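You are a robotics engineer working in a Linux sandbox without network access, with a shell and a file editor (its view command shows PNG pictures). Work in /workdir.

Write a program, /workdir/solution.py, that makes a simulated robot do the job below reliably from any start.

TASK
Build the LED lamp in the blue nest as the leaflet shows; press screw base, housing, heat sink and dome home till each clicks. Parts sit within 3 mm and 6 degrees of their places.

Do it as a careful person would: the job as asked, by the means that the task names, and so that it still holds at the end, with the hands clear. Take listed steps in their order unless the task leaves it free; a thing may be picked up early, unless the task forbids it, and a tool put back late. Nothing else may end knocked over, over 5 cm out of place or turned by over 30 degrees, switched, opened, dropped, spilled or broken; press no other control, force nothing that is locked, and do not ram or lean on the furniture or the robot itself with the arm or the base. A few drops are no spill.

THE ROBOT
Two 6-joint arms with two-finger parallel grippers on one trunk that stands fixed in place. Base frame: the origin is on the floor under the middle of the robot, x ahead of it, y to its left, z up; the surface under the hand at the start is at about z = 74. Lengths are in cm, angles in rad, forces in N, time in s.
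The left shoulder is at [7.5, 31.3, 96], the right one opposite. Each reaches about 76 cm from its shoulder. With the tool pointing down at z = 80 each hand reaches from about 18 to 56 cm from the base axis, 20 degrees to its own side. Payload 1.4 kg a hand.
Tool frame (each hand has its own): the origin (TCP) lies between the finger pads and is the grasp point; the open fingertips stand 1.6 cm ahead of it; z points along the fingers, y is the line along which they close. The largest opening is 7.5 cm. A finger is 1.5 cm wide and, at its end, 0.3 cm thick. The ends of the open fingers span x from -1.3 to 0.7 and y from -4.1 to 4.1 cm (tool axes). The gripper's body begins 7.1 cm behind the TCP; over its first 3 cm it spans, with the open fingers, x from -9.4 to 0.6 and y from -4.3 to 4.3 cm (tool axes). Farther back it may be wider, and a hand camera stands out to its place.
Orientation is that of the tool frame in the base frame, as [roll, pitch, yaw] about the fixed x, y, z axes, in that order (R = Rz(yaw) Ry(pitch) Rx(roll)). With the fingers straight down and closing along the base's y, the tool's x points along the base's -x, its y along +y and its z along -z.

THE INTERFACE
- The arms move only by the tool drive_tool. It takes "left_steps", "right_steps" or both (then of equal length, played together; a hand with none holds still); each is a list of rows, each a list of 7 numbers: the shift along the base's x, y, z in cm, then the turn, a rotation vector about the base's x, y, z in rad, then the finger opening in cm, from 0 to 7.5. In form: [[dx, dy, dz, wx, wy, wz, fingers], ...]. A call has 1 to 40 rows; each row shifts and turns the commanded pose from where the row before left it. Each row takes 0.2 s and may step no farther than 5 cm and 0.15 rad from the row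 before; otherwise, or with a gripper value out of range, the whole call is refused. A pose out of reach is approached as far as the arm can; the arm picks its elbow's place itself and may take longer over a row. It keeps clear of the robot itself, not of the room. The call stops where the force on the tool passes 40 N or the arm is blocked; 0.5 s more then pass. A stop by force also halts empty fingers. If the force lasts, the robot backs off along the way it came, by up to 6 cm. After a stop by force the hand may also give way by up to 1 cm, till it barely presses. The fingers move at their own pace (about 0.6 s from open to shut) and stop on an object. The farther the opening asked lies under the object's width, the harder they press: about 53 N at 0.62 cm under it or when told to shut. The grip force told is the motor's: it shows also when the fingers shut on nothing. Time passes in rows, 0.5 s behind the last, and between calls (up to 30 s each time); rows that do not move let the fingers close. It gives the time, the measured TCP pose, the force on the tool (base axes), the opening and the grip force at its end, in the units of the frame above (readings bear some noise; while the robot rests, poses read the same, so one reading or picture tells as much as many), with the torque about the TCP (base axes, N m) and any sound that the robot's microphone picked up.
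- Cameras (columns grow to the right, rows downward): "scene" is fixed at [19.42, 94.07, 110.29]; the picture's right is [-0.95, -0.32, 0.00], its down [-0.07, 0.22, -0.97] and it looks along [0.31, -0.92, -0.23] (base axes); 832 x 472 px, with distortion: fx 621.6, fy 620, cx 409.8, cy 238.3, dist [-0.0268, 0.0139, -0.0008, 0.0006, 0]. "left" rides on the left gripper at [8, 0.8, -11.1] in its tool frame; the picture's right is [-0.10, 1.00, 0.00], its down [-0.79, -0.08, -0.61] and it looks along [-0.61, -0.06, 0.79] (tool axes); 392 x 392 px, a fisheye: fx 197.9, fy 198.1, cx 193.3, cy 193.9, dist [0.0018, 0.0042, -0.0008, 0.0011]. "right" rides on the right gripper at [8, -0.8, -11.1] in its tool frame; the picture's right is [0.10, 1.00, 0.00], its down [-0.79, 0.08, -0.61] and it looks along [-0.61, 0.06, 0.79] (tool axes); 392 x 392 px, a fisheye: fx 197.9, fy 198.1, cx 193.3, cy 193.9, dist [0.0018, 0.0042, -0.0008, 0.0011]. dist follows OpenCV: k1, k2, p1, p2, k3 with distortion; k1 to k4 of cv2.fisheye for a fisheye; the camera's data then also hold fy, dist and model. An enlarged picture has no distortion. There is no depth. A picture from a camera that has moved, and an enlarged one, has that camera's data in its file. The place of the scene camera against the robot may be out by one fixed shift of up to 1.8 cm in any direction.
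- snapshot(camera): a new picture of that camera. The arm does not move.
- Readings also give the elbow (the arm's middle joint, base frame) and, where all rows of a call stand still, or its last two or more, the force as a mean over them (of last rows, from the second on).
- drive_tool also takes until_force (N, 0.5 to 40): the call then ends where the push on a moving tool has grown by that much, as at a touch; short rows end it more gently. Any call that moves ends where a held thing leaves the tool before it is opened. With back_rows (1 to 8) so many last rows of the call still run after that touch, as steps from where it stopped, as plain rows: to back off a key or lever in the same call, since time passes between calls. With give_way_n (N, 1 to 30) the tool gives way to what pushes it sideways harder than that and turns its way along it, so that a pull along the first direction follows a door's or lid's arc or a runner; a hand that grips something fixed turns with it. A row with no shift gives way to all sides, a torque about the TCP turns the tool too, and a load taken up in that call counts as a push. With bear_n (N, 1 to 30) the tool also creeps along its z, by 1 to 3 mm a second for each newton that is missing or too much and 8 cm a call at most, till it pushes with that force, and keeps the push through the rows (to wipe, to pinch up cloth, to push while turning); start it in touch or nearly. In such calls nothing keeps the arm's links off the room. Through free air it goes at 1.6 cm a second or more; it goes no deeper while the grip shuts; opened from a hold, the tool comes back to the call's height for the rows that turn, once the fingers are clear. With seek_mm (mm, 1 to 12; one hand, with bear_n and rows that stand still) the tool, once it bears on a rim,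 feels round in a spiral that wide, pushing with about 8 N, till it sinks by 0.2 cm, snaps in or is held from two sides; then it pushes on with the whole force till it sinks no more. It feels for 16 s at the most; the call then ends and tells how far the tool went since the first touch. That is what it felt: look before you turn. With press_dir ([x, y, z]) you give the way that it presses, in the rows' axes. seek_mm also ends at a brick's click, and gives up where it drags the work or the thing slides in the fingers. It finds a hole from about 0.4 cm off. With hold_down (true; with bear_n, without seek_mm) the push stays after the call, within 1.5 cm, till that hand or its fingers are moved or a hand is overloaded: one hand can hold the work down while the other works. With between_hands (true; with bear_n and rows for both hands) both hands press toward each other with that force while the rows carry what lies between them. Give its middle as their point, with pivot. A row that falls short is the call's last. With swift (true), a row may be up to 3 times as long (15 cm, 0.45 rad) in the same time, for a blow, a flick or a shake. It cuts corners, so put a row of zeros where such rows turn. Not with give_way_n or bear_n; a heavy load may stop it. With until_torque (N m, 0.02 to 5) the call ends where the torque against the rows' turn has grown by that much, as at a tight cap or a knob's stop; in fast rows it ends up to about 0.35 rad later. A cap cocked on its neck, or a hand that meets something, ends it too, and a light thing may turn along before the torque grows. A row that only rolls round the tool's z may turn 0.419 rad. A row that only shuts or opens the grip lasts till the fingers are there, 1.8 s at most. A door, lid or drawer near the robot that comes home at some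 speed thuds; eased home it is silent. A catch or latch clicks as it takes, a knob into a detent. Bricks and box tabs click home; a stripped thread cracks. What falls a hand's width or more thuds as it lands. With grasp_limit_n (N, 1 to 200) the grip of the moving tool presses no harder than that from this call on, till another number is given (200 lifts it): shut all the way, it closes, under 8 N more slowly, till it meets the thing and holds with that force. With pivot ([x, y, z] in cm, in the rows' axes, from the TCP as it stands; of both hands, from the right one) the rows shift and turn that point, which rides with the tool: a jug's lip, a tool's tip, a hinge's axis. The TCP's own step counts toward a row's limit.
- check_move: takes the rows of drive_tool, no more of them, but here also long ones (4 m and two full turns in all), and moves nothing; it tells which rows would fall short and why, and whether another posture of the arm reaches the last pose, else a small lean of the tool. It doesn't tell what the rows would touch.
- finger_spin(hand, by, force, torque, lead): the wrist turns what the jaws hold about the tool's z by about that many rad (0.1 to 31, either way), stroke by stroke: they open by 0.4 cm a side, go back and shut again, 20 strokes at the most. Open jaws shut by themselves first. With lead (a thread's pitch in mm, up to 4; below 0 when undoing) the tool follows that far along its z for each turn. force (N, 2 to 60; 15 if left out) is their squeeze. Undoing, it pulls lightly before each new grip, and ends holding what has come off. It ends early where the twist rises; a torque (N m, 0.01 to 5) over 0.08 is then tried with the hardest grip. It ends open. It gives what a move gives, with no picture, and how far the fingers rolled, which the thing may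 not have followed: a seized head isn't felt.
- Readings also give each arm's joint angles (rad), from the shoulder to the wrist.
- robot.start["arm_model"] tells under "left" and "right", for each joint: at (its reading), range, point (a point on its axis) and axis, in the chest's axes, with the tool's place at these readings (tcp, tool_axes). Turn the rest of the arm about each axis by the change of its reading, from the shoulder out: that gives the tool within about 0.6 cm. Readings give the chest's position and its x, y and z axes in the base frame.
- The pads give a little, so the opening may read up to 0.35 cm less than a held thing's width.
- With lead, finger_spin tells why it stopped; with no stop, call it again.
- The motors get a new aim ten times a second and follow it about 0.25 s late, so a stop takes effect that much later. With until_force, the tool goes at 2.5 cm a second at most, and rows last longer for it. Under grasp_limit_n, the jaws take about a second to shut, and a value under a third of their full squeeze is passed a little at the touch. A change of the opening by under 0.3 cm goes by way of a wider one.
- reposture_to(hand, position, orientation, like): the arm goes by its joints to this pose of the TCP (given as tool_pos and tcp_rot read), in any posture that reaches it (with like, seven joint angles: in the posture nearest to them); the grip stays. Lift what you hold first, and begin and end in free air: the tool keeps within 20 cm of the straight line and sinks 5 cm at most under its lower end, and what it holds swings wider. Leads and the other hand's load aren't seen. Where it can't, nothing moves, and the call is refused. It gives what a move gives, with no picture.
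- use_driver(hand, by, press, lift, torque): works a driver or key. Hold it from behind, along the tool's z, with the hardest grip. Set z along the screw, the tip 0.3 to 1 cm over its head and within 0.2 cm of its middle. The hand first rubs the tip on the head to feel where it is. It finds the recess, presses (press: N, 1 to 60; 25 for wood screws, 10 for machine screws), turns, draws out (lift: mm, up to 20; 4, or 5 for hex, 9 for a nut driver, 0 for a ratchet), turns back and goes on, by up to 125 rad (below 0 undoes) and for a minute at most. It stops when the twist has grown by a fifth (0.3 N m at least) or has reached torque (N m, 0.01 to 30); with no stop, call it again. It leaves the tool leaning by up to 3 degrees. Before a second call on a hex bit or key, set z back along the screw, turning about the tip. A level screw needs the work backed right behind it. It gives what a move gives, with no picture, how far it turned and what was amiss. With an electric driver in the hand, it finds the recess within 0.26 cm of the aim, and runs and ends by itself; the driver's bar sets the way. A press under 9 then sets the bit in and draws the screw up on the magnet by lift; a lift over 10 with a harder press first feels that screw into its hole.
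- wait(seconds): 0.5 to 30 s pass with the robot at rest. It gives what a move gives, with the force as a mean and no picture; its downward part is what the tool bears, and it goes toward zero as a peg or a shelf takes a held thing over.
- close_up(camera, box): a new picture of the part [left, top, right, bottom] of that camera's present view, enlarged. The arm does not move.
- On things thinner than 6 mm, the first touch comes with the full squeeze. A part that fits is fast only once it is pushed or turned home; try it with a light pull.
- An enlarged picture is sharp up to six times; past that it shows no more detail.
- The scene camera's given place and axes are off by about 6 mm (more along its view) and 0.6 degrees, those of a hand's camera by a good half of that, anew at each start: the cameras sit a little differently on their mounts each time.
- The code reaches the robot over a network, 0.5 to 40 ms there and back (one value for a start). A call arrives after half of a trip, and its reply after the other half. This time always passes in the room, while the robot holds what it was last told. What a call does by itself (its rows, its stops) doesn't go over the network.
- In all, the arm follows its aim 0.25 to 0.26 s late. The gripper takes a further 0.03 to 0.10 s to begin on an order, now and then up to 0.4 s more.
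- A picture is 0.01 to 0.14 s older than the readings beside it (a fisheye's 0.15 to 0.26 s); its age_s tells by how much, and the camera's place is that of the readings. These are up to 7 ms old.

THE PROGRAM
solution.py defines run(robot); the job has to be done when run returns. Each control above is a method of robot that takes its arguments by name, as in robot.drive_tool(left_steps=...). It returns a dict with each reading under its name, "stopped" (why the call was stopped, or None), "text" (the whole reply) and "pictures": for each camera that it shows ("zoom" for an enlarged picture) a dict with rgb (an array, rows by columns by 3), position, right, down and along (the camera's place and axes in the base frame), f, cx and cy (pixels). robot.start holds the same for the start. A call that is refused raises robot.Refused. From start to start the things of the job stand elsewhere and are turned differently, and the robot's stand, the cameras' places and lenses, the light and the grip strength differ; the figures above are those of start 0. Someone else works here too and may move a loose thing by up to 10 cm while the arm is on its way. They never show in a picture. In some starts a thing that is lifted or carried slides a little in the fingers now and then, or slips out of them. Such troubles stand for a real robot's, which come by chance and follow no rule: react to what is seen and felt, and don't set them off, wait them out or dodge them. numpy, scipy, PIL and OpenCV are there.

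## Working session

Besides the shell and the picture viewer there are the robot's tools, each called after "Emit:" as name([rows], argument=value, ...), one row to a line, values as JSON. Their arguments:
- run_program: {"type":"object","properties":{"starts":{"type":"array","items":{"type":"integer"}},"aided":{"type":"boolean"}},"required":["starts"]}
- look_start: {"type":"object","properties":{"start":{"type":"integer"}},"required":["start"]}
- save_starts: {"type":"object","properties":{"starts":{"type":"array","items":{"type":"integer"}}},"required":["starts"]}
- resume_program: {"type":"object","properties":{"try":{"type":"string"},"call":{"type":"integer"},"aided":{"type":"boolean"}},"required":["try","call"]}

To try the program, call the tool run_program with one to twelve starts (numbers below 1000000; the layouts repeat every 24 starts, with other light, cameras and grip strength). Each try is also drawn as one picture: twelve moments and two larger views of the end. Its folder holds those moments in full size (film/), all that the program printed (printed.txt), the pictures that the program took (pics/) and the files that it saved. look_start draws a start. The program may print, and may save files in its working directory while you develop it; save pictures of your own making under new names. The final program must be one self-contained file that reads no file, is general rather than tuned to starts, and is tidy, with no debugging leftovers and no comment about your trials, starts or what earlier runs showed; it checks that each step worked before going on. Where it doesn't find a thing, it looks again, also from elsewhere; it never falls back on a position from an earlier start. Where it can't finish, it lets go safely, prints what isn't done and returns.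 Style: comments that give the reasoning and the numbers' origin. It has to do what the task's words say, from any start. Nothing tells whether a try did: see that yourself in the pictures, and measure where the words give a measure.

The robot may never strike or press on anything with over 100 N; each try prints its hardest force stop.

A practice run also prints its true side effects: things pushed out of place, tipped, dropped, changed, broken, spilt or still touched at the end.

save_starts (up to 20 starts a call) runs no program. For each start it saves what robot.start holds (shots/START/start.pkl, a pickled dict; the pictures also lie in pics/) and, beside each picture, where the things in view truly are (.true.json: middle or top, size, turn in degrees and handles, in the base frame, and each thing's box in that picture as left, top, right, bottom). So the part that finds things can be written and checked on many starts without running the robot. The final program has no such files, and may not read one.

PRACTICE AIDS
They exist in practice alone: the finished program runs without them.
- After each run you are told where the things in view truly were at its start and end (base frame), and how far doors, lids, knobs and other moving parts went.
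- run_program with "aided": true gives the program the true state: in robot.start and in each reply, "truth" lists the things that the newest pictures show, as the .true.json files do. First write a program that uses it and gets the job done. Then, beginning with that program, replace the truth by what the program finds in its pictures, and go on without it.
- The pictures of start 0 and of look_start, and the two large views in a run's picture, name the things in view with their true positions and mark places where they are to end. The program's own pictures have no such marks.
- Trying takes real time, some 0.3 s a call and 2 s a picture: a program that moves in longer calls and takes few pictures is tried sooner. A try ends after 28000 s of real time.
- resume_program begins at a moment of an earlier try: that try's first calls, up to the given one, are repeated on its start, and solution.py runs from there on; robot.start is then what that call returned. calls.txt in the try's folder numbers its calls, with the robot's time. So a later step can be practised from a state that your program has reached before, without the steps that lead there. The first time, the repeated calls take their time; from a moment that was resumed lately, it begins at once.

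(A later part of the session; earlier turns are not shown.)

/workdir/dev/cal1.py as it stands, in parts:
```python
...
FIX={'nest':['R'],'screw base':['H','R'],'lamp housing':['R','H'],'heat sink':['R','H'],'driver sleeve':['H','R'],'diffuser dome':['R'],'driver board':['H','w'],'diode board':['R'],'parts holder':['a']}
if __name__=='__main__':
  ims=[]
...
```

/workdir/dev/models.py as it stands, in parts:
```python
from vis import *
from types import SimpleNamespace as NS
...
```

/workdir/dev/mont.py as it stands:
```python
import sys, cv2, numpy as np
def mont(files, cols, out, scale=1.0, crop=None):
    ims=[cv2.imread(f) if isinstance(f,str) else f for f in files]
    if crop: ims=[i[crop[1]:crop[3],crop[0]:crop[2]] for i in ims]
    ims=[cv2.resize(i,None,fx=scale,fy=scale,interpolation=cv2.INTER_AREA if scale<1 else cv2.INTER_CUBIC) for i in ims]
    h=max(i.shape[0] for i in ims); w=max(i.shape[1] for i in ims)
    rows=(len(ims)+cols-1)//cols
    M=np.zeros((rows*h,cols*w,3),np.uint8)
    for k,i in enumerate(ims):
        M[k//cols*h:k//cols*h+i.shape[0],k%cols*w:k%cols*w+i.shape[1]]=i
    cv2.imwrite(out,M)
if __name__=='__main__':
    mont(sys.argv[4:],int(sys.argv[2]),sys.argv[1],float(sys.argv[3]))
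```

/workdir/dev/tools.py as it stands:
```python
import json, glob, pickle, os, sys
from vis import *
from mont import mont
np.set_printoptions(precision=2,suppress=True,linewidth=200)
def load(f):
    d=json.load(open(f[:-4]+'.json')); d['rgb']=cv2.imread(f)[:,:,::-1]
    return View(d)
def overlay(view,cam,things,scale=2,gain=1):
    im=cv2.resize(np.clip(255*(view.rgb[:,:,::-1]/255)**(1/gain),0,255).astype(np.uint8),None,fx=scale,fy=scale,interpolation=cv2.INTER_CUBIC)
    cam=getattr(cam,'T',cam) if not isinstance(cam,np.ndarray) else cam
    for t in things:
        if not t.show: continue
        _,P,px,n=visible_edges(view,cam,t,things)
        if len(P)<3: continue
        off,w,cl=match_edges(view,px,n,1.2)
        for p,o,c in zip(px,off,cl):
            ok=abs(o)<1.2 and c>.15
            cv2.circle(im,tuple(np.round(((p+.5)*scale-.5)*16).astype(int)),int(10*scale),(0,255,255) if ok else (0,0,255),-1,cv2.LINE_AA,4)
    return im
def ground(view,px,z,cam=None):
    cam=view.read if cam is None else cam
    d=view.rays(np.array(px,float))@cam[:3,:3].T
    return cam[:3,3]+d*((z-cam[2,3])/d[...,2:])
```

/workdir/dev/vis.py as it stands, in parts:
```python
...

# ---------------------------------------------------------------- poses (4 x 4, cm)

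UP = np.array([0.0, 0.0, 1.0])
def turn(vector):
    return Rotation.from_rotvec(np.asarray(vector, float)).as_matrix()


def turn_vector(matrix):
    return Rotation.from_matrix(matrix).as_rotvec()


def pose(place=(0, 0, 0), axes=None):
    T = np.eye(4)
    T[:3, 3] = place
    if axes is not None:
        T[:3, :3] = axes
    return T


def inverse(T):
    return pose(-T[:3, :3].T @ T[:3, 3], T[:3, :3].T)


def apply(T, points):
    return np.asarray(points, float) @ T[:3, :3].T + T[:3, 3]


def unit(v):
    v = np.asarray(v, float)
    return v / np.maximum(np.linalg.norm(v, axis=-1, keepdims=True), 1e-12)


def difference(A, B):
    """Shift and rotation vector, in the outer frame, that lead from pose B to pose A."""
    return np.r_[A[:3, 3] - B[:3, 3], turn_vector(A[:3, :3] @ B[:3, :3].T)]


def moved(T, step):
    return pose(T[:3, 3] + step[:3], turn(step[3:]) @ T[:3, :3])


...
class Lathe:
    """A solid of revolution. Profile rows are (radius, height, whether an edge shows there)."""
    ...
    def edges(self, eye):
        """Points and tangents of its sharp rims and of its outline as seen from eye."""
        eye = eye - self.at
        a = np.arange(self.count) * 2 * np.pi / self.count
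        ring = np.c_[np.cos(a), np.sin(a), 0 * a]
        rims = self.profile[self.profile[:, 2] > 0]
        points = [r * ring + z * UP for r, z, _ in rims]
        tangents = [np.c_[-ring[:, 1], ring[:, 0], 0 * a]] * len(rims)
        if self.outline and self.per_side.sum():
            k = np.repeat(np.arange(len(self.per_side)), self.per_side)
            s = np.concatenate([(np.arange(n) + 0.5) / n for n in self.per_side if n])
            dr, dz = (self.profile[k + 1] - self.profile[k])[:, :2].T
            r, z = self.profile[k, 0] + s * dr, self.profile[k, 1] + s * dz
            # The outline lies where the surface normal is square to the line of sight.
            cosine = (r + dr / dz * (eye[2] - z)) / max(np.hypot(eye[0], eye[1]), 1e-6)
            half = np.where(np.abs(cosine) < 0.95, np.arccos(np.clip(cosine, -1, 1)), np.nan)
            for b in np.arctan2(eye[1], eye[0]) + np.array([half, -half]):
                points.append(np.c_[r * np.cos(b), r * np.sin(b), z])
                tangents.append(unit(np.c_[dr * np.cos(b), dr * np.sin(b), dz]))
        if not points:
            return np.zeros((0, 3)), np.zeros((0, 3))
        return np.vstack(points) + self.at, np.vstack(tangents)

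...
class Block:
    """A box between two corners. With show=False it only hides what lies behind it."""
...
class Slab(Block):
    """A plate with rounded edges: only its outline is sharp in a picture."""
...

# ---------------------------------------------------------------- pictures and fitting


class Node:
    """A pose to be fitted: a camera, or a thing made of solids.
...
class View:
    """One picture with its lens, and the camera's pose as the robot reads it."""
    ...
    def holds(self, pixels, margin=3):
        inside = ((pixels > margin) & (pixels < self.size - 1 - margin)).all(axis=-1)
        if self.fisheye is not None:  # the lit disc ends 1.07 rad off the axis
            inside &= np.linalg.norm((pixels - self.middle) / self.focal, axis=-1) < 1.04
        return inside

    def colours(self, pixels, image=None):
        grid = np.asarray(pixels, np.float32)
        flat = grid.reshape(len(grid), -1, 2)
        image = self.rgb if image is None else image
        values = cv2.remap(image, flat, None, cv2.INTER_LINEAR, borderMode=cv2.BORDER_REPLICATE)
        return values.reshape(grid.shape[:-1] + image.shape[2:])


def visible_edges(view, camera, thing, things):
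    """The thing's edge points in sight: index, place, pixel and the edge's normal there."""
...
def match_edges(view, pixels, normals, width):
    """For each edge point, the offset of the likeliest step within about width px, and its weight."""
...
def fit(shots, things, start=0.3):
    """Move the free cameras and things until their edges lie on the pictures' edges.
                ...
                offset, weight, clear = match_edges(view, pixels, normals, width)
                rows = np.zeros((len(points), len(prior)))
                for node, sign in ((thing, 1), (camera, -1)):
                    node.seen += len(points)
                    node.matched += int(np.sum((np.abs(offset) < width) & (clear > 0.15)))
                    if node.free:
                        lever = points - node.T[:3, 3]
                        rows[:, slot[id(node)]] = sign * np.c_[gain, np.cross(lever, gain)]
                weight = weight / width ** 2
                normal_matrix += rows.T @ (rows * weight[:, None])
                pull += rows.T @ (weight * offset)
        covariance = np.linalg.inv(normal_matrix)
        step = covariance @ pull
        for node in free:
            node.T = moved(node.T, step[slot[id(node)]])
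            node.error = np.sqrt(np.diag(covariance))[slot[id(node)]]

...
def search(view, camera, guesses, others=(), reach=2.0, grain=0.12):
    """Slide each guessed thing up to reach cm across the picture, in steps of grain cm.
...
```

View /tmp/m.png

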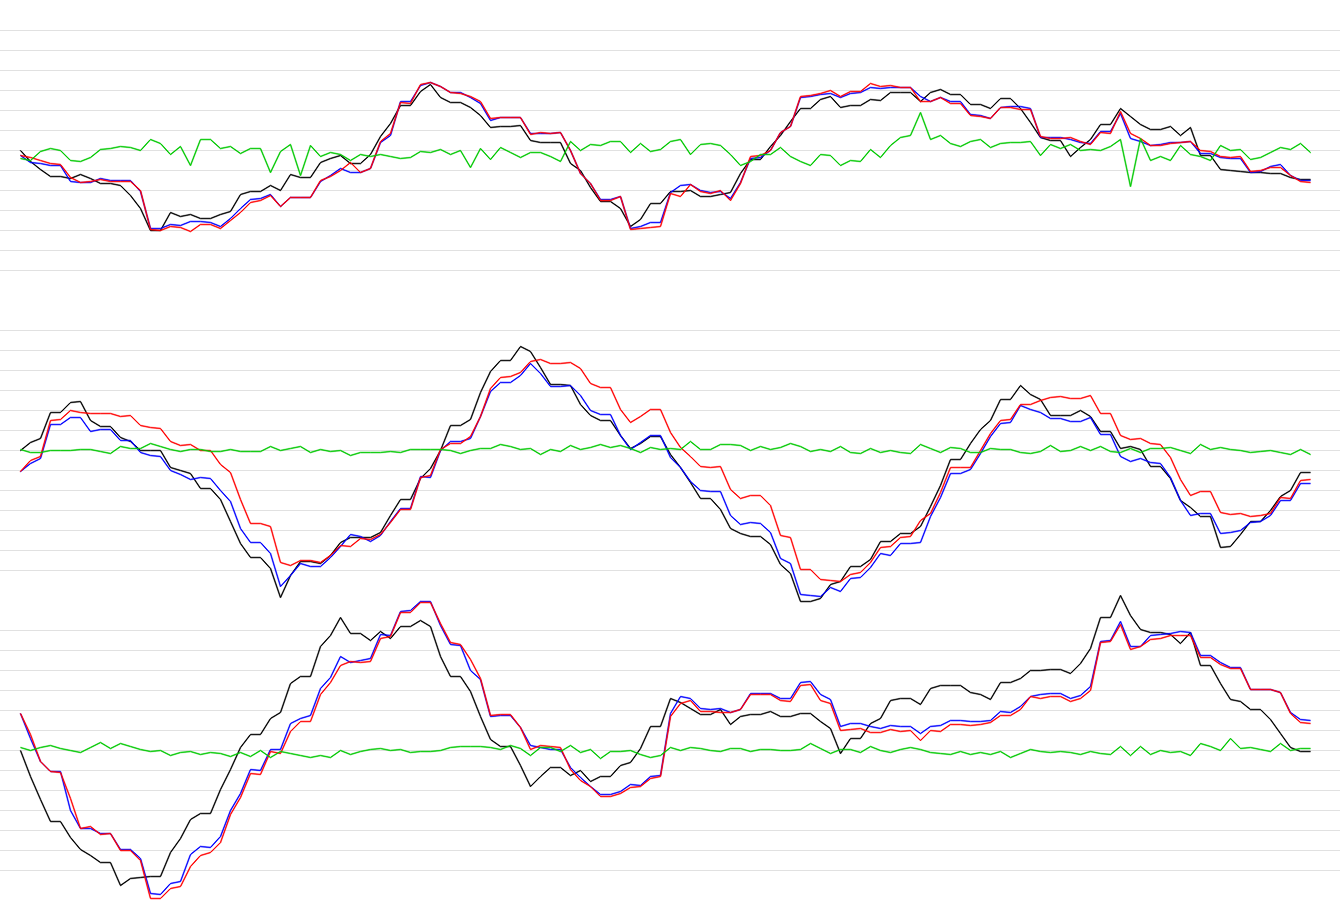

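```bash
cd /workdir/dev; python3 - <<'EOF'
from tools import *
V=[load(f'../runs/002_start0/pics/00{i}_zoom.png') for i in (1,2,3,4,5)]
c=np.array([(160,66),(558,21),(683,294),(325,455)],float)
n=(c-V[0].middle)/V[0].focal
W,H=2100,1485
out=None
for v in V:
    Hm=cv2.getPerspectiveTransform((n*v.focal+v.middle).astype(np.float32),np.float32([(0,0),(W,0),(W,H),(0,H)]))
    im=cv2.warpPerspective(v.rgb[:,:,::-1].astype(np.uint8),Hm,(W,H),flags=cv2.INTER_CUBIC); m=cv2.warpPerspective(np.ones(v.rgb.shape[:2],np.float32),Hm,(W,H))>.999
    out=im if out is None else np.where(m[...,None],im,out)
a=out[200:800,1230:2060]; b=out[820:1420,40:1270]
s=[cv2.imread(f) for f in ('../runs/003_start3/pics/003_zoom.png','../runs/003_start3/pics/006_zoom.png','../runs/004_start3/pics/001_zoom.png')]
s=[s[0][135:295,125:285],s[1][145:305,150:310],s[2][115:275,342:502]]
s=np.hstack([cv2.resize(np.clip(x*2.6,0,255).astype(np.uint8),None,fx=3.2,fy=3.2,interpolation=cv2.INTER_CUBIC) for x in s])
mont([cv2.resize(np.hstack([a,b]),None,fx=.85,fy=.85),s],1,'/tmp/m.png')
EOF
```

```text
(no output)
```

View /tmp/m.png

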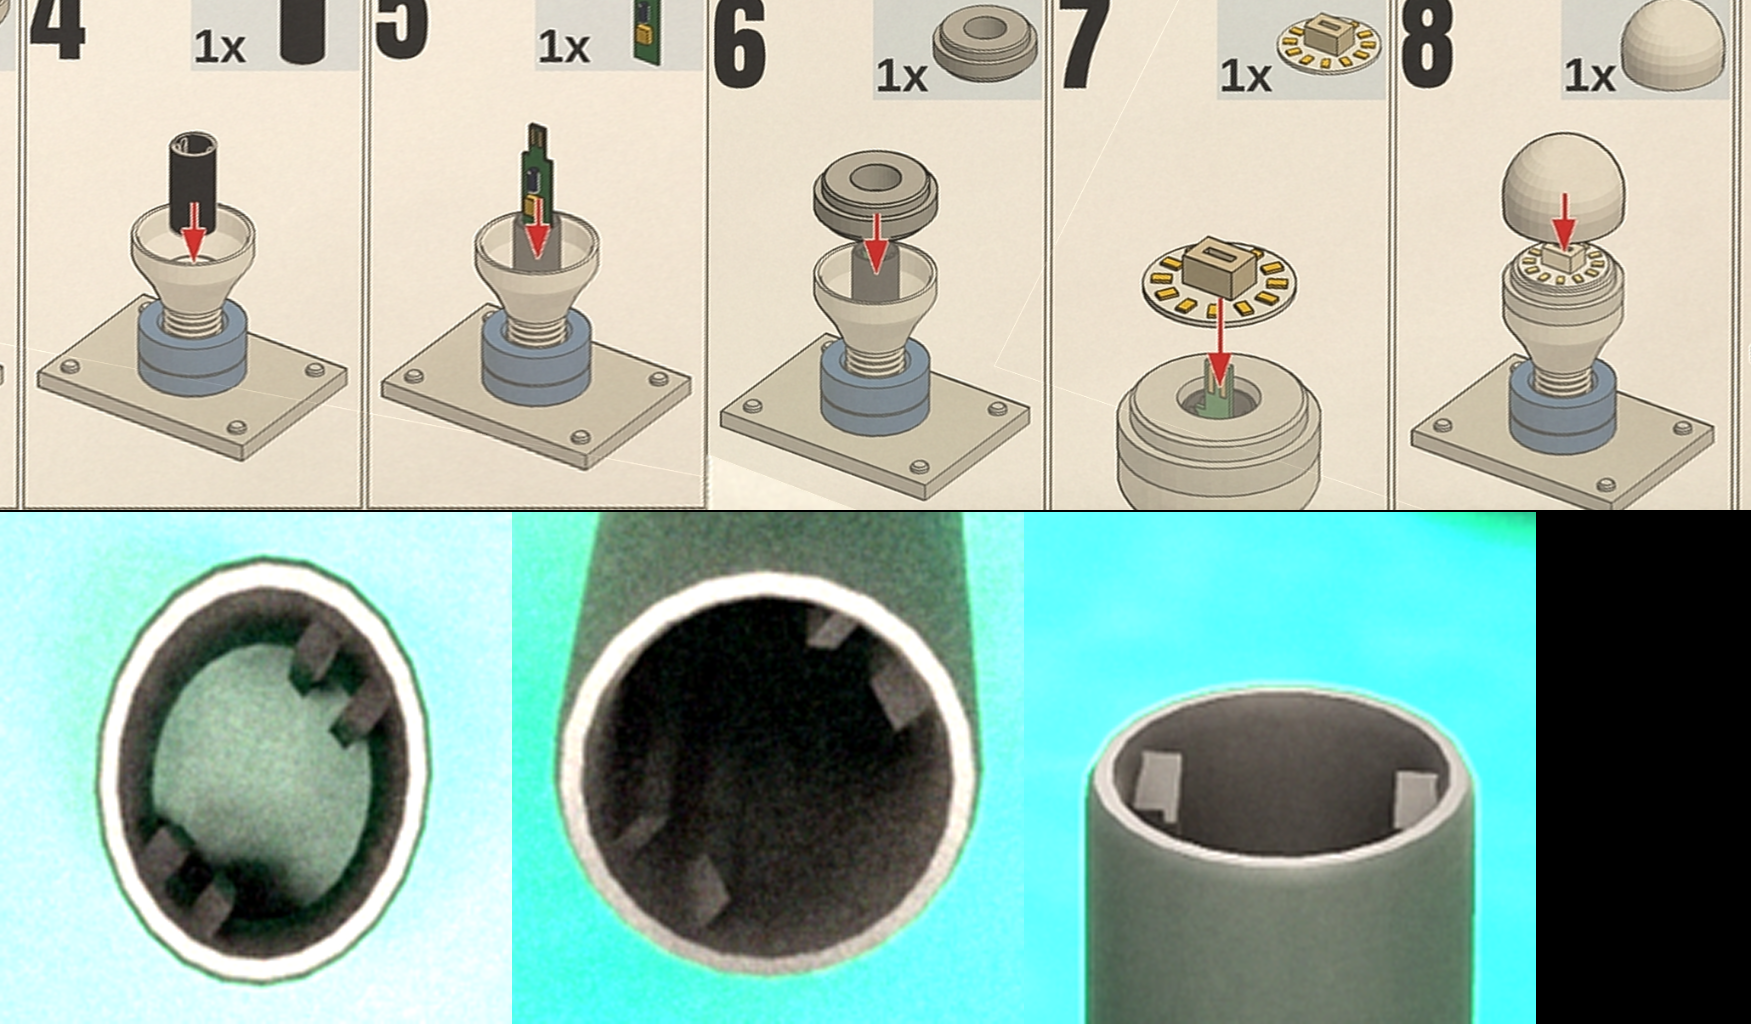

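```bash
cd /workdir/dev; df -h /workdir /tmp | tail -2; mkdir -p src; python3 - <<'EOF'
s=open('vis.py').read()
s=s.replace("return Rotation.from_rotvec(np.asarray(vector, float)).as_matrix()","return cv2.Rodrigues(np.array(vector, float))[0]")
s=s.replace("weight = weight / width ** 2","weight = 0.15 * weight / width ** 2  # neighbouring points share their errors")
s=s.replace('''# ---------------------------------------------------------------- pictures and fitting
''','''class Hull:
    """A convex solid that only hides what lies behind it."""

    def __init__(self, corners):
        self.faces = np.unique(ConvexHull(corners).equations.round(6), axis=0)

    def hit(self, eye, rays):
        """Distance along each ray to the solid, and the number of the face that it meets."""
        slope = rays @ self.faces[:, :3].T
        far = -(self.faces[:, :3] @ eye + self.faces[:, 3]) / np.where(slope == 0, 1e-12, slope)
        enter = np.where(slope < 0, far, -np.inf)
        leave = np.where(slope < 0, np.inf, far).min(axis=1)
        first = enter.max(axis=1)
        return np.where((first < leave) & (first > 0), first, np.inf), enter.argmax(axis=1)

    def depth(self, eye, rays):
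        return self.hit(eye, rays)[0]


class Wire:
    """A chain of straight edges that hides nothing."""

    def __init__(self, corners):
        corners = np.array(corners, float)
        sides = np.diff(corners, axis=0)
        share = np.linspace(0.15, 0.85, 12)[:, None, None]
        self.points = (corners[:-1] + share * sides).reshape(-1, 3)
        self.tangents = np.tile(unit(sides), (len(share), 1))

    def edges(self, eye):
        return self.points, self.tangents

    def depth(self, eye, rays):
        return np.full(len(rays), np.inf)


# ---------------------------------------------------------------- pictures and fitting
''')
s=s.replace('''def difference(A, B):''','''def spun(angle):
    return pose(axes=turn(angle * UP))


def raised(T, height):
    return pose(height * UP) @ T


def heading(T):
    return np.arctan2(T[1, 0], T[0, 0])


def lean(T):
    return np.arccos(np.clip(T[2, 2], -1, 1))


def wrapped(angle, period=2 * np.pi):
    return (angle + period / 2) % period - period / 2


def ring(radius, height, count=16):
    a = np.arange(count) * 2 * np.pi / count
    return np.c_[radius * np.cos(a), radius * np.sin(a), np.full(count, float(height))]


def difference(A, B):''')
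s=s.replace('''        a = np.arange(self.count) * 2 * np.pi / self.count
        ring = np.c_[np.cos(a), np.sin(a), 0 * a]
        rims = self.profile[self.profile[:, 2] > 0]
        points = [r * ring + z * UP for r, z, _ in rims]
        tangents = [np.c_[-ring[:, 1], ring[:, 0], 0 * a]] * len(rims)
''','''        points = [ring(r, z, self.count) for r, z, sharp in self.profile if sharp]
        tangents = [np.cross(UP, ring(1, 0, self.count))] * len(points)
''')
s=s[s.index('# ------'):]
open('src/1_vision.py','w').write(s)
EOF
cat > src/0_head.py <<'EOF'
"""Builds the LED lamp in the blue nest, in the leaflet's order.

The joint readings are out by millimetres and degrees, while the parts fit with half a
millimetre of play. So every grip and every insertion is steered by sight: the known
shapes of nest and parts are fitted to the edges in close-ups from the hand cameras.
One hand carries a part; the other watches from the side, which gives the depth that
one camera lacks. Lengths are in cm, angles in rad, forces in N.
"""

import time
from dataclasses import dataclass

import cv2
import numpy as np
from scipy.spatial import ConvexHull
from scipy.spatial.transform import Rotation
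EOF
cat > src/2_shapes.py <<'EOF'
# ---------------------------------------------------------------- the things of the job
# All sizes were measured in close-ups. A thing's origin is the middle of its foot.

TABLE = 74.0
WORK_AREA = ((18, 72), (-52, 52))  # x and y: from the robot's stand to the end of its reach


def is_green(rgb):
    r, g, b = np.moveaxis(rgb, -1, 0)
    return (g > 1.2 * r + 22) & (g > 0.95 * b)


def is_blue(rgb):
    r, g, b = np.moveaxis(rgb, -1, 0)
    return (b > 1.2 * r + 8) & (b > 1.08 * g)


def is_yellow(rgb):
    r, g, b = np.moveaxis(rgb, -1, 0)
    return (r > 1.25 * b + 25) & (g > 1.1 * b + 15)


def is_black(rgb):
    return rgb.max(axis=-1) < 75


def is_pale(rgb):
    return (rgb.min(axis=-1) > 85) & ~is_green(rgb) & ~is_blue(rgb)


def is_metal(rgb):
    return (rgb[..., 0] > 55) & ~is_green(rgb) & ~is_blue(rgb)


def is_hollow(rgb):
    return is_green(rgb) | is_black(rgb)


@dataclass(eq=False)
class Kind:
    """A thing's shape and looks, and for a part, how it is held and where it goes."""

    name: str
    solids: list
    radius: float
    height: float
    marks: list = ()  # (points, colour test, share of the points that must pass)
    keyed: bool = False  # whether its turn about its own axis shows in its outline
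    width: float = 0.0  # between the fingers
    tips: float = 0.0  # height of the fingertips on it: clear of what it goes into
    squeeze: float = 40.0
    on: "Kind" = None  # the thing that it goes on or into
    seat: float = 0.0  # its height over that thing's foot when it is home
    entry: float = 0.0  # how far above its seat it first can touch
    clicks: bool = False

    def bounds(self, margin=0.0):
        r = self.radius + margin
        return np.vstack([ring(r, -margin / 2), ring(r, self.height + margin / 2)])


NEST = Kind(
    "nest",
    [Slab((-5.47, -3.94, -0.06), (5.47, 3.94, 0.81), 0.12),
     Lathe([(2.4, 0.81, 1), (2.4, 3.4, 1), (1.55, 3.4, 1), (1.35, 3.19, 1), (1.35, 2, 0), (0, 2, 0)]),
     *(Lathe([(0.41, 0.81, 1), (0.41, 0.93, 0), (0.295, 1.04, 1), (0, 1.04, 0)], (x, y, 0), False, 12)
       for x in (-4.545, 4.545) for y in (-3.02, 3.02))],
    radius=6.7, height=3.4, keyed=True, marks=[(ring(2.0, 3.4), is_blue, 0.6)])

BASE = Kind(
    "screw base",
    [Lathe([(1.3, 0.7, 0), (1.3, 2.6, 1), (1.17, 2.6, 1), (1.17, 0.7, 0), (0, 0.7, 0)])],
    radius=1.3, height=2.6, marks=[(ring(1.235, 2.6), is_metal, 0.6)],
    width=2.6, tips=1.75, on=NEST, seat=1.9, entry=1.0, clicks=True)

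HOUSING = Kind(
    "lamp housing",
    [Lathe([(0, 0.07, 0), (1.12, 0.07, 1), (1.12, 0.8, 0), (1.44, 0.8, 1), (1.775, 1.69, 0),
            (2.7, 3.14, 1), (2.7, 4.2, 1), (2.505, 4.2, 1), (2.505, 3.14, 0), (1.35, 1.2, 0),
            (1.35, 2.18, 1), (1.22, 2.18, 1), (1.22, 1, 0), (0, 1, 0)])],
    radius=2.7, height=4.2, marks=[(ring(2.6, 4.2), is_pale, 0.7), (ring(1.9, 4.2), is_metal, 0.7)],
    width=5.4, tips=2.75, on=BASE, seat=1.8, entry=0.8, clicks=True)

SLEEVE = Kind(
    "driver sleeve",
    [Lathe([(0.9, 0, 0), (0.97, 0, 0), (1.045, 0.04, 1), (1.045, 4.3, 0), (0.995, 4.4, 1),
            (0.895, 4.4, 1), (0.895, 0, 0)])],
    radius=1.05, height=4.4, marks=[(ring(0.8, 4.4), is_black, 0.6)],
    width=2.1, tips=3.2, squeeze=25.0, on=HOUSING, seat=1.0, entry=1.2)

BOARD = Kind(
    "driver board",
    [Block((-0.75, -0.08, 0), (0.75, 0.08, 4.25)), Block((-0.4, -0.08, 4.25), (0.4, 0.08, 5.8)),
     Block((-0.375, -0.52, 1.4), (0.375, 0.52, 2.25)),
     *(Lathe([(0, 2.72, 0), (0.25, 2.72, 1), (0.25, 3.76, 1), (0, 3.76, 0)], (0, y, 0), count=12)
       for y in (-0.35, 0.35))],
    radius=0.8, height=5.8, keyed=True, marks=[(ring(0.35, 1.85), is_yellow, 0.2)],
    width=0.16, tips=4.65, squeeze=25.0, on=SLEEVE, seat=0.0, entry=4.4)

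SINK = Kind(
    "heat sink",
    [Lathe([(1.1, 0.2, 1), (1.3, 0, 0), (2.33, 0, 0), (2.45, 0.12, 1), (2.45, 0.5, 0), (2.7, 0.5, 1),
            (2.7, 1.4, 1), (2.357, 1.4, 1), (2.357, 1.875, 1), (2.243, 2, 1), (1.1, 2, 1),
            (1.1, 0.2, 0)])],
    radius=2.7, height=2.0, marks=[(ring(1.7, 2), is_metal, 0.7), (ring(0.6, 2), is_hollow, 0.6)],
    width=5.4, tips=0.55, on=HOUSING, seat=3.7, entry=1.7, clicks=True)

DIODES = Kind(
    "diode board",
    [Lathe([(0, 0, 0), (2.05, 0, 1), (2.05, 0.16, 1), (0, 0.16, 0)]),
     Block((-0.8, -0.585, 0.16), (0.8, 0.585, 1.055)),
     Block((-0.45, -0.13, 1.055), (0.45, 0.13, 1.056), spacing=0.1)],
    radius=2.05, height=1.06, keyed=True, marks=[(ring(1.6, 0.22, 60), is_yellow, 0.12)],
    width=1.17, tips=0.35, squeeze=25.0, on=BOARD, seat=4.7, entry=1.1)

DOME = Kind(
    "diffuser dome",
    [Lathe([(0, 0, 0), (2.75, 0, 1),
            *((2.75 * np.cos(a), 1.02 + 2.73 * np.sin(a), 0) for a in np.linspace(0, np.pi / 2, 25))])],
    radius=2.75, height=3.75,
    marks=[(np.vstack([ring(0.6, 3.6), ring(1.6, 3.2)]), is_pale, 0.9)],
    width=5.5, tips=0.25, on=SINK, seat=1.4, entry=0.6, clicks=True)

HOLDER = Kind(
    "parts holder",
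    [Slab((-8.5, -3.2, 0), (8.5, 3.2, 0.8), 0.2), Block((-1.24, -0.62, 0.8), (1.24, 0.62, 2.0)),
     Lathe([(2.0, 0.8, 1), (2.0, 2.0, 1), (1.55, 2.0, 1), (1.39, 1.83, 1), (1.39, 0.8, 0)], (5.38, 0, 0))],
    radius=9.0, height=2.0, keyed=True)
ON_HOLDER = {BOARD: pose((0, 0, 0.8)), DIODES: pose((-5.2, 0, 1.8))}

PARTS = (BASE, HOUSING, SLEEVE, BOARD, SINK, DIODES, DOME)  # steps 2 to 8 of the leaflet

# Two pairs of ribs in the sleeve guide the driver board along the sleeve's x.
# Their tops slope in toward the slot.
RIBS = [Hull([(i * x, j * y, z) for x in (0.55, 0.9)
              for y, z in ((0.13, 0), (0.13, 3.95), (0.33, 4.3), (0.33, 0))])
        for i in (-1, 1) for j in (-1, 1)]

# A finger in the tool frame, with y counted from its pad: cross-sections as
# (z, least x, greatest x, thickness), and its outline as the hand's camera sees it.
FINGER = ((1.6, -0.6, 0.7, 0.3), (-1.35, -3.4, 0.7, 0.8), (-5.2, -9.4, 0.7, 3.0))
FINGER_OUTLINE = ((0.7, 1.55, -3.3), (0.7, 0.77, -1.25), (0.7, 0.29, 1.5), (0.62, 0.0, 1.55),
                  (-0.42, 0.0, 1.55), (-1.55, 0.0, 0.42))
PAD = np.array([-0.05, 0.0, 0.9])  # the middle of the pads' last 1.4 cm


def finger_corners(opening, side, sections=FINGER, margin=0.0):
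    return np.array([(x, side * (opening / 2 + y), z + margin) for z, least, most, thick in sections
                     for x in (least - margin, most + margin) for y in (-margin, thick + margin)])


def hand_solids(opening):
    """What the gripper hides, with a margin that keeps its own edges out of a fit."""
    return [Hull(finger_corners(opening, side, FINGER[i:i + 2], 0.07))
            for side in (-1, 1) for i in (0, 1)] + [Block((-9.4, -5, -20), (1, 5, -5.1), show=False)]


def hand_points(opening):
    """Points all over the fingers and the camera, to check the room round a grip."""
    fingers = np.array([finger_corners(opening, side).reshape(3, 4, 3) for side in (-1, 1)])
    share = np.linspace(0, 1, 5)[:, None, None, None, None]
    rails = fingers[:, :-1] + share * np.diff(fingers, axis=1)
    between = (rails[..., :2, :] + rails[..., 2:, :]) / 2
    camera = [(8.5 + x, y, -11.6 + z) for x, z in ((2.3, 0), (-2.3, 0), (0, 2.3), (0, -2.3))
              for y in (-2.4, 0, 2.4)]
    return np.vstack([rails.reshape(-1, 3), between.reshape(-1, 3), camera])
EOF
cat > src/3_arm.py <<'EOF'
# ---------------------------------------------------------------- the arms


class Trouble(Exception):
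    """A step did not work out; it may be tried again."""


def tool_axes(yaw, tilt):
    """Fingers down, then tipped forward by tilt, then turned to face along yaw."""
    return turn(yaw * UP) @ turn((0, -tilt, 0)) @ np.diag([-1.0, 1.0, -1.0])


class Arm:
    """One arm: its kinematics, its commanded pose, and how far its readings are out."""

    def __init__(self, robot, side, readings):
        self.robot, self.side, self.readings = robot, side, readings
        self.sign = 1 if side == "left" else -1
        model = robot.start["arm_model"][side]
        chest = pose(readings["chest position"], np.array(readings["chest axes"]).T)
        real = np.linalg.norm(model["axis"], axis=1) > 0.5  # the model lists one joint too many
        self.zero, self.limits = np.array(model["at"])[real], np.array(model["range"])[real]
        self.pivots = apply(chest, model["point"])[real]
        self.hinges = unit(np.array(model["axis"])[real] @ chest[:3, :3].T)
        axes = Rotation.from_matrix(np.array(model["tool_axes"]).T).as_matrix()
        self.tool_at_zero = chest @ pose(model["tcp"], axes)
        self.lens = View(robot.start["pictures"][side])
        self.mount = inverse(self.read) @ self.lens.read
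        self.drift = np.zeros(6)  # from the pose that is read to the true one
        self.aim = self.read
        self.fingers = self.opening

    @property
    def read(self):
        axes = Rotation.from_euler("xyz", self.readings[self.side + "_tcp_rot"]).as_matrix()
        return pose(self.readings[self.side + "_tool_pos"], axes)

    @property
    def tool(self):
        return moved(self.read, self.drift)

    @property
    def camera(self):
        return self.tool @ self.mount

    @property
    def opening(self):
        return float(self.readings[self.side + "_opening"])

    @property
    def force(self):
        return np.array(self.readings[self.side + "_contact_force"], float)

    def hand(self):
        return Node(self.tool, hand_solids(self.opening), show=False)

    def camera_is_at(self, T):
        self.drift = difference(T @ inverse(self.mount), self.read)

    def bearing(self, place):
        return np.arctan2(*(place - self.pivots[0])[1::-1])

    def stretch(self, place):
        return np.linalg.norm((place - self.pivots[0])[:2])

    def _forward(self, angles):
        T, hinges, pivots = np.eye(4), [], []
        for hinge, pivot, angle in zip(self.hinges, self.pivots, angles - self.zero):
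            hinges.append(T[:3, :3] @ hinge)
            pivots.append(apply(T, pivot))
            R = turn(hinge * angle)
            T = T @ pose(pivot - R @ pivot, R)
        T = T @ self.tool_at_zero
        return T, np.c_[np.cross(hinges, T[:3, 3] - pivots), hinges].T

    def reaches(self, T, margin=0.1):
        """Whether the tool gets to this pose with margin rad to spare in every joint."""
        goal = moved(T, -self.drift)
        low, high = self.limits[:, 0] + margin, self.limits[:, 1] - margin
        low[2] += 0.2 + 2 * margin  # a nearly straight elbow leaves no reach for corrections
        angles = np.array([-self.sign * self.bearing(T[:3, 3]), 0.6, 1.6, 0.5, 1.57, 0])
        scale = np.array([1, 1, 1, 20, 20, 20])  # a turn counts as at the hand's length
        for _ in range(30):
            now, jacobian = self._forward(angles)
            error, jacobian = difference(goal, now) * scale, jacobian * scale[:, None]
            if np.linalg.norm(error) < 0.02:
                return True
            step = np.linalg.solve(jacobian.T @ jacobian + np.eye(6), jacobian.T @ error)
            angles = np.clip(angles + step * min(1, 0.5 / np.abs(step).max()), low, high)
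        return False

    def drive(self, rows, **options):
        """Play rows of a step and a finger opening; gives the robot's reply."""
        steps = [[float(value) for value in row] for row in rows]
        reply = self.robot.drive_tool(**{self.side + "_steps": steps}, **options)
        self.readings.update(reply)
        self.fingers = steps[-1][6]
        for row in steps:
            self.aim = moved(self.aim, np.array(row[:6]))
        if reply["stopped"]:  # the robot then takes up its command where it stands
            self.aim = self.read
        time.sleep(0.25)  # pictures are this much older than the readings
        return reply

    def step(self, step, pace=2.5, **options):
        """Shift and turn the command, by pace cm a row, easing in and out of long moves."""
        length = max(np.linalg.norm(step[:3]) / pace, np.linalg.norm(step[3:]) / 0.12)
        shares = np.ones(int(np.clip(np.ceil(length), 1, 36)))
        if length > 1 and pace > 1:
            shares = np.r_[0.25, 0.6, shares[1:], 0.6, 0.25]
        return self.drive([np.r_[step * s, self.fingers] for s in shares / shares.sum()], **options)

    def go(self, T, pace=2.5):
        """Move straight through free air to a true pose."""
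        reply = self.step(difference(moved(T, -self.drift), self.aim), pace)
        if reply["stopped"]:
            raise Trouble(f"the {self.side} arm was stopped: {reply['stopped']}")
        if np.linalg.norm(difference(self.aim, self.read)[:3]) > 1.2:  # more than friction explains
            self.aim = self.read

    def set_fingers(self, opening, rows=3, **options):
        widths = np.linspace(self.opening, min(opening, 7.5), rows + 1)[1:]
        return self.drive([np.r_[np.zeros(6), np.clip(w, 0, 7.5)] for w in widths], **options)

    def snapshot(self):
        return View(self.robot.snapshot(camera=self.side)["pictures"][self.side])

    def close_up(self, points):
        """A close-up that holds these points, enlarged no more than the six times that are sharp."""
        seen = apply(inverse(self.camera), points)
        pixels = np.clip(self.lens.pixels(seen), 0, self.lens.size)
        low, high = pixels.min(axis=0), pixels.max(axis=0)
        # A close-up is flat, so away from the lens's axis a smaller box fills it.
        least = self.lens.size / 12 * max(unit(seen.mean(axis=0))[2], 0.5)
        half = np.maximum((high - low) / 2, least)
        middle = np.clip((low + high) / 2, half, self.lens.size - half)
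        box = [int(round(v)) for v in np.r_[middle - half, middle + half]]
        return View(self.robot.close_up(camera=self.side, box=box)["pictures"]["zoom"])


class Steering:
    """Turns a seen error into a step that also takes up the joints' friction and play."""

    # Half the dead band at the tool, outward, sideways and upward, measured with the cameras.
    SLACK = np.array([0.08, 0.2, 0.3])

    def __init__(self, arm):
        self.arm = arm
        self.axes = turn(arm.bearing(arm.tool[:3, 3]) * UP)
        self.lead = self._lead()
        self.taken = np.clip((arm.aim - arm.read)[:3, 3] @ self.axes, -self.SLACK, self.SLACK)

    def _lead(self):
        return (self.arm.aim - self.arm.tool)[:3, 3] @ self.axes

    def toward(self, goal, tolerance=0.025, pace=0.5, **options):
        """Take one step toward this true pose of the tool."""
        lead = self._lead()
        self.taken = np.clip(self.taken + lead - self.lead, -self.SLACK, self.SLACK)
        self.lead = lead
        error = difference(goal, self.arm.tool)
        shift = error[:3] @ self.axes
        way = np.sign(shift)
        missing = np.maximum(0.8 * self.SLACK - way * self.taken, 0)
        # An axis that is on target eases back into its play, so that a chamfer can guide it.
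        shift = np.where(np.abs(shift) > tolerance, shift + way * missing, -0.3 * self.taken)
        return self.arm.step(np.r_[self.axes @ shift, error[3:]], pace, **options)
EOF
cat > src/4_find.py <<'EOF'
# ---------------------------------------------------------------- recognising things


def spots_on_table(view, camera, hands, test):
    """Where patches that pass the colour test lie on the table, the clearest first."""
    per_cm = 4
    x, y = (np.arange(low - 8, high + 8, 1 / per_cm) for low, high in WORK_AREA)
    points = np.stack(np.broadcast_arrays(x[:, None], y[None, :], TABLE + 2.0), axis=-1)
    pixels = view.pixels(apply(inverse(camera), points))
    rays = unit(points - camera[:3, 3]).reshape(-1, 3)
    hidden = ~view.holds(pixels)
    for hand in hands:
        hidden |= np.isfinite(hand.depth(camera[:3, 3], rays)).reshape(hidden.shape)

    def disc(cm):
        return cv2.getStructuringElement(cv2.MORPH_ELLIPSE, (cm * per_cm + 1,) * 2)

    mask = (test(view.colours(pixels)) & ~hidden).astype(np.uint8)
    # Whatever is over 11 cm wide is furniture: the leaflet, a bin, the floor.
    furniture = cv2.morphologyEx(mask, cv2.MORPH_OPEN, disc(11))
    mask[cv2.dilate(furniture | hidden.astype(np.uint8), disc(2)) > 0] = 0
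    near, wide = (cv2.GaussianBlur(mask.astype(np.float32), (0, 0), cm * per_cm) for cm in (1.3, 4))
    score = near - wide
    score[[0, -1]] = score[:, [0, -1]] = 1
    peaks = (score >= cv2.dilate(score, disc(6))) & (score > 0.05)
    for axis, (low, high) in enumerate(WORK_AREA):
        peaks &= (points[..., axis] > low) & (points[..., axis] < high)
    return points[peaks][np.argsort(-score[peaks])] - 2 * UP


def has_colours(kind, view, camera, T, hands):
    """Whether the picture shows this kind's colours at the right places."""
    for points, test, share in kind.marks:
        points = apply(T, points)
        pixels = view.pixels(apply(inverse(camera), points))
        sight = points - camera[:3, 3]
        clear = view.holds(pixels)
        for hand in hands:
            clear &= hand.depth(camera[:3, 3], unit(sight)) > np.linalg.norm(sight, axis=1)
        if clear.sum() < 4 or test(view.colours(pixels[clear])).mean() < share:
            return False
    return True


def edge_score(view, camera, thing, others):
    """How well the picture's edges run along the thing's, in place and in direction (0 to 1)."""
    _, _, pixels, normals = visible_edges(view, camera, thing, [thing, *others])
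    if len(pixels) < 20:
        return 0.0
    offset, _, across = match_edges(view, pixels, normals, 1.2)
    _, _, along = match_edges(view, pixels, normals[:, ::-1] * (1, -1), 1.2)
    return float(np.mean((np.abs(offset) < 1.2) & (across > 0.2) & (across > along)))


def recognise(kind, view, camera, guesses, others, reach):
    """Look for a thing near the guessed poses. Gives (score, pose); the score is 0 if it is not there."""
    _, T = search(view, camera, [Node(guess, kind.solids) for guess in guesses], others, reach)
    # Slide it along the line of sight, back to the height at which it stands.
    middle = apply(T, kind.height / 2 * UP)
    sight = middle - camera[:3, 3]
    T = pose(sight * np.clip((guesses[0] - T)[2, 3] / sight[2], -0.25, 0.25)) @ T
    thing = Node(T, kind.solids, 1.0, (0.02, 0.02, 0.15 if kind.keyed else 0))
    fit([(view, Node(camera))], [thing, *others], 0.25)
    if not has_colours(kind, view, camera, thing.T, others):
        return 0.0, thing.T
    return edge_score(view, camera, thing, others), thing.T


RIB_TURNS = np.radians(np.arange(0, 180, 2))


def rib_evidence(view, camera, sleeve, hands):
    """For each of RIB_TURNS, how much of the shading in the sleeve's mouth its ribs explain.

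    The ribs are black on black, too faint for edges. So each turn is drawn, and the picture
    is fitted with one brightness for each face of a rib over a smoothly shaded wall.
    """
    x, y = np.mgrid[-0.84:0.85:0.03, -0.84:0.85:0.03].reshape(2, -1)
    mouth = np.c_[x, y, np.full_like(x, SLEEVE.height)][np.hypot(x, y) < 0.84]
    points = apply(sleeve, mouth)
    pixels = view.pixels(apply(inverse(camera), points))
    sight = points - camera[:3, 3]
    eye = apply(inverse(sleeve), camera[:3, 3])
    rays = unit(mouth - eye)
    through = np.linalg.norm((eye - rays * eye[2] / rays[:, 2:])[:, :2], axis=1) < 1.0
    keep = view.holds(pixels) & ~through
    for hand in hands:
        keep &= hand.depth(camera[:3, 3], unit(sight)) > np.linalg.norm(sight, axis=1)
    if keep.sum() < 800:
        return np.zeros(len(RIB_TURNS))
    grey = view.colours(pixels[keep], cv2.GaussianBlur(view.rgb.mean(axis=2), (0, 0), 1.0))
    (x, y, _), rays = mouth[keep].T, rays[keep]
    smooth = np.linalg.qr(np.array([x ** i * y ** j for i in range(5) for j in range(5 - i)]).T)[0]
    grey = grey - smooth @ (smooth.T @ grey)
    evidence = []
    for angle in RIB_TURNS:
        R = turn(angle * UP)
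        hits = [rib.hit(eye @ R, rays @ R) for rib in RIBS]
        far = np.array([hit[0] for hit in hits])
        first = np.minimum(far.min(axis=0), 1e3)
        inside = np.linalg.norm((eye + rays * first[:, None])[:, :2], axis=1) < 0.895
        faces = np.array([inside & (depth == first) & (face == k)
                          for rib, (depth, face) in zip(RIBS, hits)
                          for k in np.flatnonzero(rib.faces[:, 2] > 0.1)], float).T
        faces -= smooth @ (smooth.T @ faces)
        # The sloping tops catch the light: they can only be brighter than the wall.
        lit = np.maximum(faces.T @ grey, 0)
        evidence.append(np.sum(lit ** 2 / (np.sum(faces ** 2, axis=0) + 3)) / (grey @ grey))
    return np.array(evidence)
EOF
cat > src/5_job.py <<'EOF'
# ---------------------------------------------------------------- the job


def grip_on(part, yaw, tilt):
    """The tool's pose in the part's frame: pads on its axis, fingertips at their height."""
    axes = tool_axes(yaw, tilt)
    lowest = min((axes @ (x, 0, 1.55))[2] for x in (-0.5, 0.65))
    return pose(np.r_[-(axes @ PAD)[:2], part.tips - lowest], axes)


def upright(T):
    return pose(T[:3, 3]) @ spun(heading(T))


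def clicked(reply):
    return "click" in reply["text"].lower()


class Job:
    def __init__(self, robot):
        readings = dict(robot.start)
        self.arms = [Arm(robot, side, readings) for side in ("left", "right")]
        self.where = {}  # the last seen pose of each kind
        self.done = []

    def other(self, arm):
        return self.arms[arm is self.arms[0]]

    def hands(self):
        return [arm.hand() for arm in self.arms]

    def node(self, kind, shift=0.0, tilt=0.0, show=True):
        return Node(self.where[kind], kind.solids, shift, np.array([1, 1, kind.keyed]) * tilt, show)

    # ------------------------------------------------------------ getting about

    def park(self, arm):
        """Draw a hand back to its own side, out of the other's way."""
        self.travel(arm, pose((30, 33 * arm.sign, TABLE + 22), tool_axes(-0.3 * arm.sign, 0.4)))

    def travel(self, arm, goal, hanging=1.8):
        """Go up, across and down, with all that hangs under the TCP clear of parts and lamp."""
        start = arm.tool
        if np.linalg.norm(difference(goal, start) * (1, 1, 1, 10, 10, 10)) < 1.5:
            return
        way = np.linspace(start[:2, 3], goal[:2, 3], 20)
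        top = TABLE + ON_HOLDER[BOARD][2, 3] + BOARD.height
        if self.done and np.linalg.norm(way - self.where[NEST][:2, 3], axis=1).min() < 18:
            top = max(top, *(self.where[part][2, 3] + part.height for part in self.done))
        level = top + hanging + 2.0
        if start[2, 3] < level - 0.7:
            arm.go(raised(start, level - start[2, 3]), 1.5)
        if goal[2, 3] < level - 0.7:
            arm.go(raised(goal, level - goal[2, 3]))
        arm.go(goal)

    def room(self, points, but):
        """The least distance of these points from everything on the table except one part."""
        posts = [(self.where[kind][:3, 3], kind.radius, kind.height)
                 for kind in PARTS if kind in self.where and kind is not but]
        posts += [(self.where[NEST][:3, 3], 2.4, NEST.height)]
        posts += [(apply(self.where[NEST], (x, y, 0)), 2.4, 1.0) for x in (-3.5, 0, 3.5) for y in (-2, 2)]
        if HOLDER in self.where:
            posts += [(apply(self.where[HOLDER], (5.4, 0, 0)), 2.0, 2.0)]
        gaps = [np.maximum(np.linalg.norm(points[:, :2] - foot[:2], axis=1) - radius,
                           points[:, 2] - foot[2] - height).min() for foot, radius, height in posts]
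        # The robot's own stand ends at x = 15.3, 12 cm over the table.
        return min(*gaps, np.maximum(points[:, 0] - 16.0, points[:, 2] - TABLE - 13).min())

    # ------------------------------------------------------------ finding things

    def calibrate_mount(self, arm):
        """Find where the camera sits on its hand, from the outline of the open fingers."""
        outline = np.array(FINGER_OUTLINE) + (0, arm.opening / 2, 0)
        sides = [outline, outline * (1, -1, 1)]
        fingers = Node(np.eye(4), [Wire(side) for side in sides])
        view = arm.close_up(apply(arm.tool, np.vstack(sides) * (1, 1.15, 1)))
        _, T = search(view, arm.mount, [fingers], reach=1.0, grain=0.06)
        camera = Node(inverse(T) @ arm.mount, shift=0.4, tilt=0.003)
        fit([(view, camera)], [fingers], 0.15)
        if camera.quality > 0.6 and np.linalg.norm((camera.T - arm.mount)[:3, 3]) < 1.3:
            arm.mount = camera.T
            return True
        return False

    def sight_nest(self, arm, reach=2.0):
        """Correct an arm's drift by the nest, which is screwed down. Tells whether it was seen."""
        view = arm.close_up(apply(self.where[NEST], np.vstack([ring(7.2, 0), ring(3.5, 4.5)])))
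        nest = self.node(NEST)
        others = self.hands() + [self.node(kind, show=False) for kind in PARTS if kind in self.where]
        guesses = [Node(nest.T @ spun(a), NEST.solids) for a in (0, -0.05, 0.05)]
        _, T = search(view, arm.camera, guesses, others, reach)
        camera = Node(nest.T @ inverse(T) @ arm.camera, shift=1.5, tilt=0.06)
        fit([(view, camera)], [nest, *others], 0.35)
        if camera.quality > 0.55:
            arm.camera_is_at(camera.T)
        return camera.quality > 0.55

    def find_nest(self, arm, overview):
        """Find the nest by its blue. It stands level on the table, which shows how the camera leans."""
        spots = spots_on_table(overview, arm.camera, self.hands(), is_blue)
        for spot in sorted(spots[:4], key=lambda s: s[0]):  # the leaflet's blue lies farther off
            view = arm.close_up(spot + NEST.bounds(2))
            guesses = [Node(pose(spot) @ spun(a), NEST.solids) for a in np.radians(range(-180, 0, 5))]
            _, T = search(view, arm.camera, guesses, self.hands(), 2.5, 0.2)
            nest = Node(T, NEST.solids, 4.0, 0.1)
            fit([(view, Node(arm.camera))], [nest, *self.hands()], 0.5)
            if nest.quality < 0.6 or not has_colours(NEST, view, arm.camera, nest.T, self.hands()):
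                continue
            if NEST not in self.where:
                eye = arm.tool[:3, 3]
                level = pose(eye, turn(np.cross(nest.T[:3, 2], UP))) @ pose(-eye) @ nest.T
                self.where[NEST] = upright(raised(level, TABLE - level[2, 3]))
            same = min((self.where[NEST] @ spun(a) for a in (0, np.pi)),
                       key=lambda T: abs(wrapped(heading(T) - heading(nest.T))))
            arm.camera_is_at(same @ inverse(nest.T) @ arm.camera)
            return True
        return False

    def identify(self, arm, spot):
        """Which part stands at this spot, as (score, part, pose)."""
        view = arm.close_up(spot + np.vstack([ring(5, 0), ring(4, 5)]))
        results = []
        for part in PARTS:
            if part is not BOARD and part not in self.done:
                foot = pose(spot) @ pose(UP * ON_HOLDER[part][2, 3] if part in ON_HOLDER else 0)
                turns = np.radians(range(0, 180, 15)) if part.keyed else [0]
                score, T = recognise(part, view, arm.camera, [foot @ spun(a) for a in turns],
                                     self.hands(), 3.0)
                # A wrong part only fits when it is put too near or too far, off the table.
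                results.append((score * (abs((T - foot)[2, 3]) < 1.5), part, T))
        return max(results, key=lambda result: result[0])

    def find_holder(self, arm):
        """The diode board lies along the holder, at one end or the other."""
        diodes = upright(self.where[DIODES])
        view = arm.close_up(apply(diodes, ring(13, -1)))
        guesses = [diodes @ spun(a) @ inverse(ON_HOLDER[DIODES]) for a in np.radians(range(0, 360, 4))]
        score, T = recognise(HOLDER, view, arm.camera, guesses, self.hands(), 0.8)
        if score > 0.4:
            self.where[HOLDER] = upright(T)
            if BOARD not in self.done:
                self.where[BOARD] = upright(T) @ ON_HOLDER[BOARD]

    def survey(self, wanted):
        """Look over the table, from one place after another, until the wanted parts are found."""
        for part in wanted:
            self.where.pop(part, None)
        scores = {}
        # (x, y to the arm's own side, height, yaw toward the middle, tilt) of the hand
        for x, y, height, yaw, tilt in ((36, 14, 26, 0.2, 0.3), (30, 16, 21, 0.3, 0.0),
                                        (44, 26, 22, 0.0, 0.35), (44, 6, 22, 0.7, 0.45)):
            for arm in self.arms:
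                self.park(self.other(arm))
                self.travel(arm, pose((x, y * arm.sign, TABLE + height), tool_axes(-yaw * arm.sign, tilt)))
                overview = arm.snapshot()
                if not self.find_nest(arm, overview) and NEST not in self.where:
                    continue
                spots = spots_on_table(overview, arm.camera, self.hands(), lambda rgb: ~is_green(rgb))
                for spot in spots[:16]:
                    known = [NEST] + [part for part in scores if scores[part] > 0.75]
                    if any(np.linalg.norm(spot[:2] - self.where[k][:2, 3]) < 3.5 for k in known):
                        continue
                    score, part, T = self.identify(arm, spot)
                    if score > scores.get(part, 0.55):
                        scores[part], self.where[part] = score, T
                        if part is DIODES:
                            self.find_holder(arm)
                if all(part in self.where for part in wanted):
                    return

    def sight_part(self, arm, part, reach):
        """See where a part stands, from close by. Gives the picture, or None if it is not there."""
        expected = self.where[part]
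        view = arm.close_up(apply(expected, part.bounds(reach)))
        others = self.hands()
        if part is BOARD:
            others.append(Node(expected @ inverse(ON_HOLDER[BOARD]), HOLDER.solids, show=False))
        score, T = recognise(part, view, arm.camera, [expected], others, reach)
        if score < 0.45:
            return None
        self.where[part] = T
        return view

    def read_ribs(self, evidence):
        """Turn the sleeve's frame to its slot, if one turn clearly explains the pictures best."""
        best = RIB_TURNS[evidence.argmax()]
        rivals = evidence[np.abs(wrapped(RIB_TURNS - best, np.pi)) > 0.25]
        if evidence.max() < 1.5 * rivals.max() + 0.03:
            return False
        self.where[SLEEVE] = self.where[SLEEVE] @ spun(wrapped(best, np.pi))
        return True

    # ------------------------------------------------------------ picking

    def seat_of(self, part):
        return self.where[part.on] @ pose(part.seat * UP)

    def plan(self, part, keyed):
        """The easiest way to take a part and bring it home: (arm, grip, its turn on the seat)."""
        here, seat = upright(self.where[part]), upright(self.seat_of(part))
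        options = []
        for arm in self.arms:
            take, put = arm.bearing(here[:3, 3]), arm.bearing(seat[:3, 3])
            yaws = [0, np.pi] if part.keyed else take - heading(here) + np.radians(range(-90, 91, 10))
            for yaw in yaws:
                ends = [0, np.pi] if keyed else [put - heading(seat) - yaw]
                for end in ends:
                    twists = wrapped(np.array([heading(here) + yaw - take, heading(seat) + end + yaw - put]))
                    for tilt in np.radians([10, 20, 27, 33, 39, 45]):
                        cost = (twists ** 2 @ (1, 1.5) + 12 * (tilt - 0.5) ** 2
                                + arm.stretch(here[:3, 3]) / 20)
                        options.append((cost, arm, grip_on(part, yaw, tilt), end))
        options.sort(key=lambda option: option[0])
        hand = hand_points(min(part.width + 1.8, 7.5))
        for room, margin in ((1.2, 0.12), (0.6, 0.06), (0.2, 0.0)):
            for _, arm, grip, end in options:
                take, put = here @ grip, seat @ spun(end) @ grip
                if self.room(apply(take, hand), part) > room and all(
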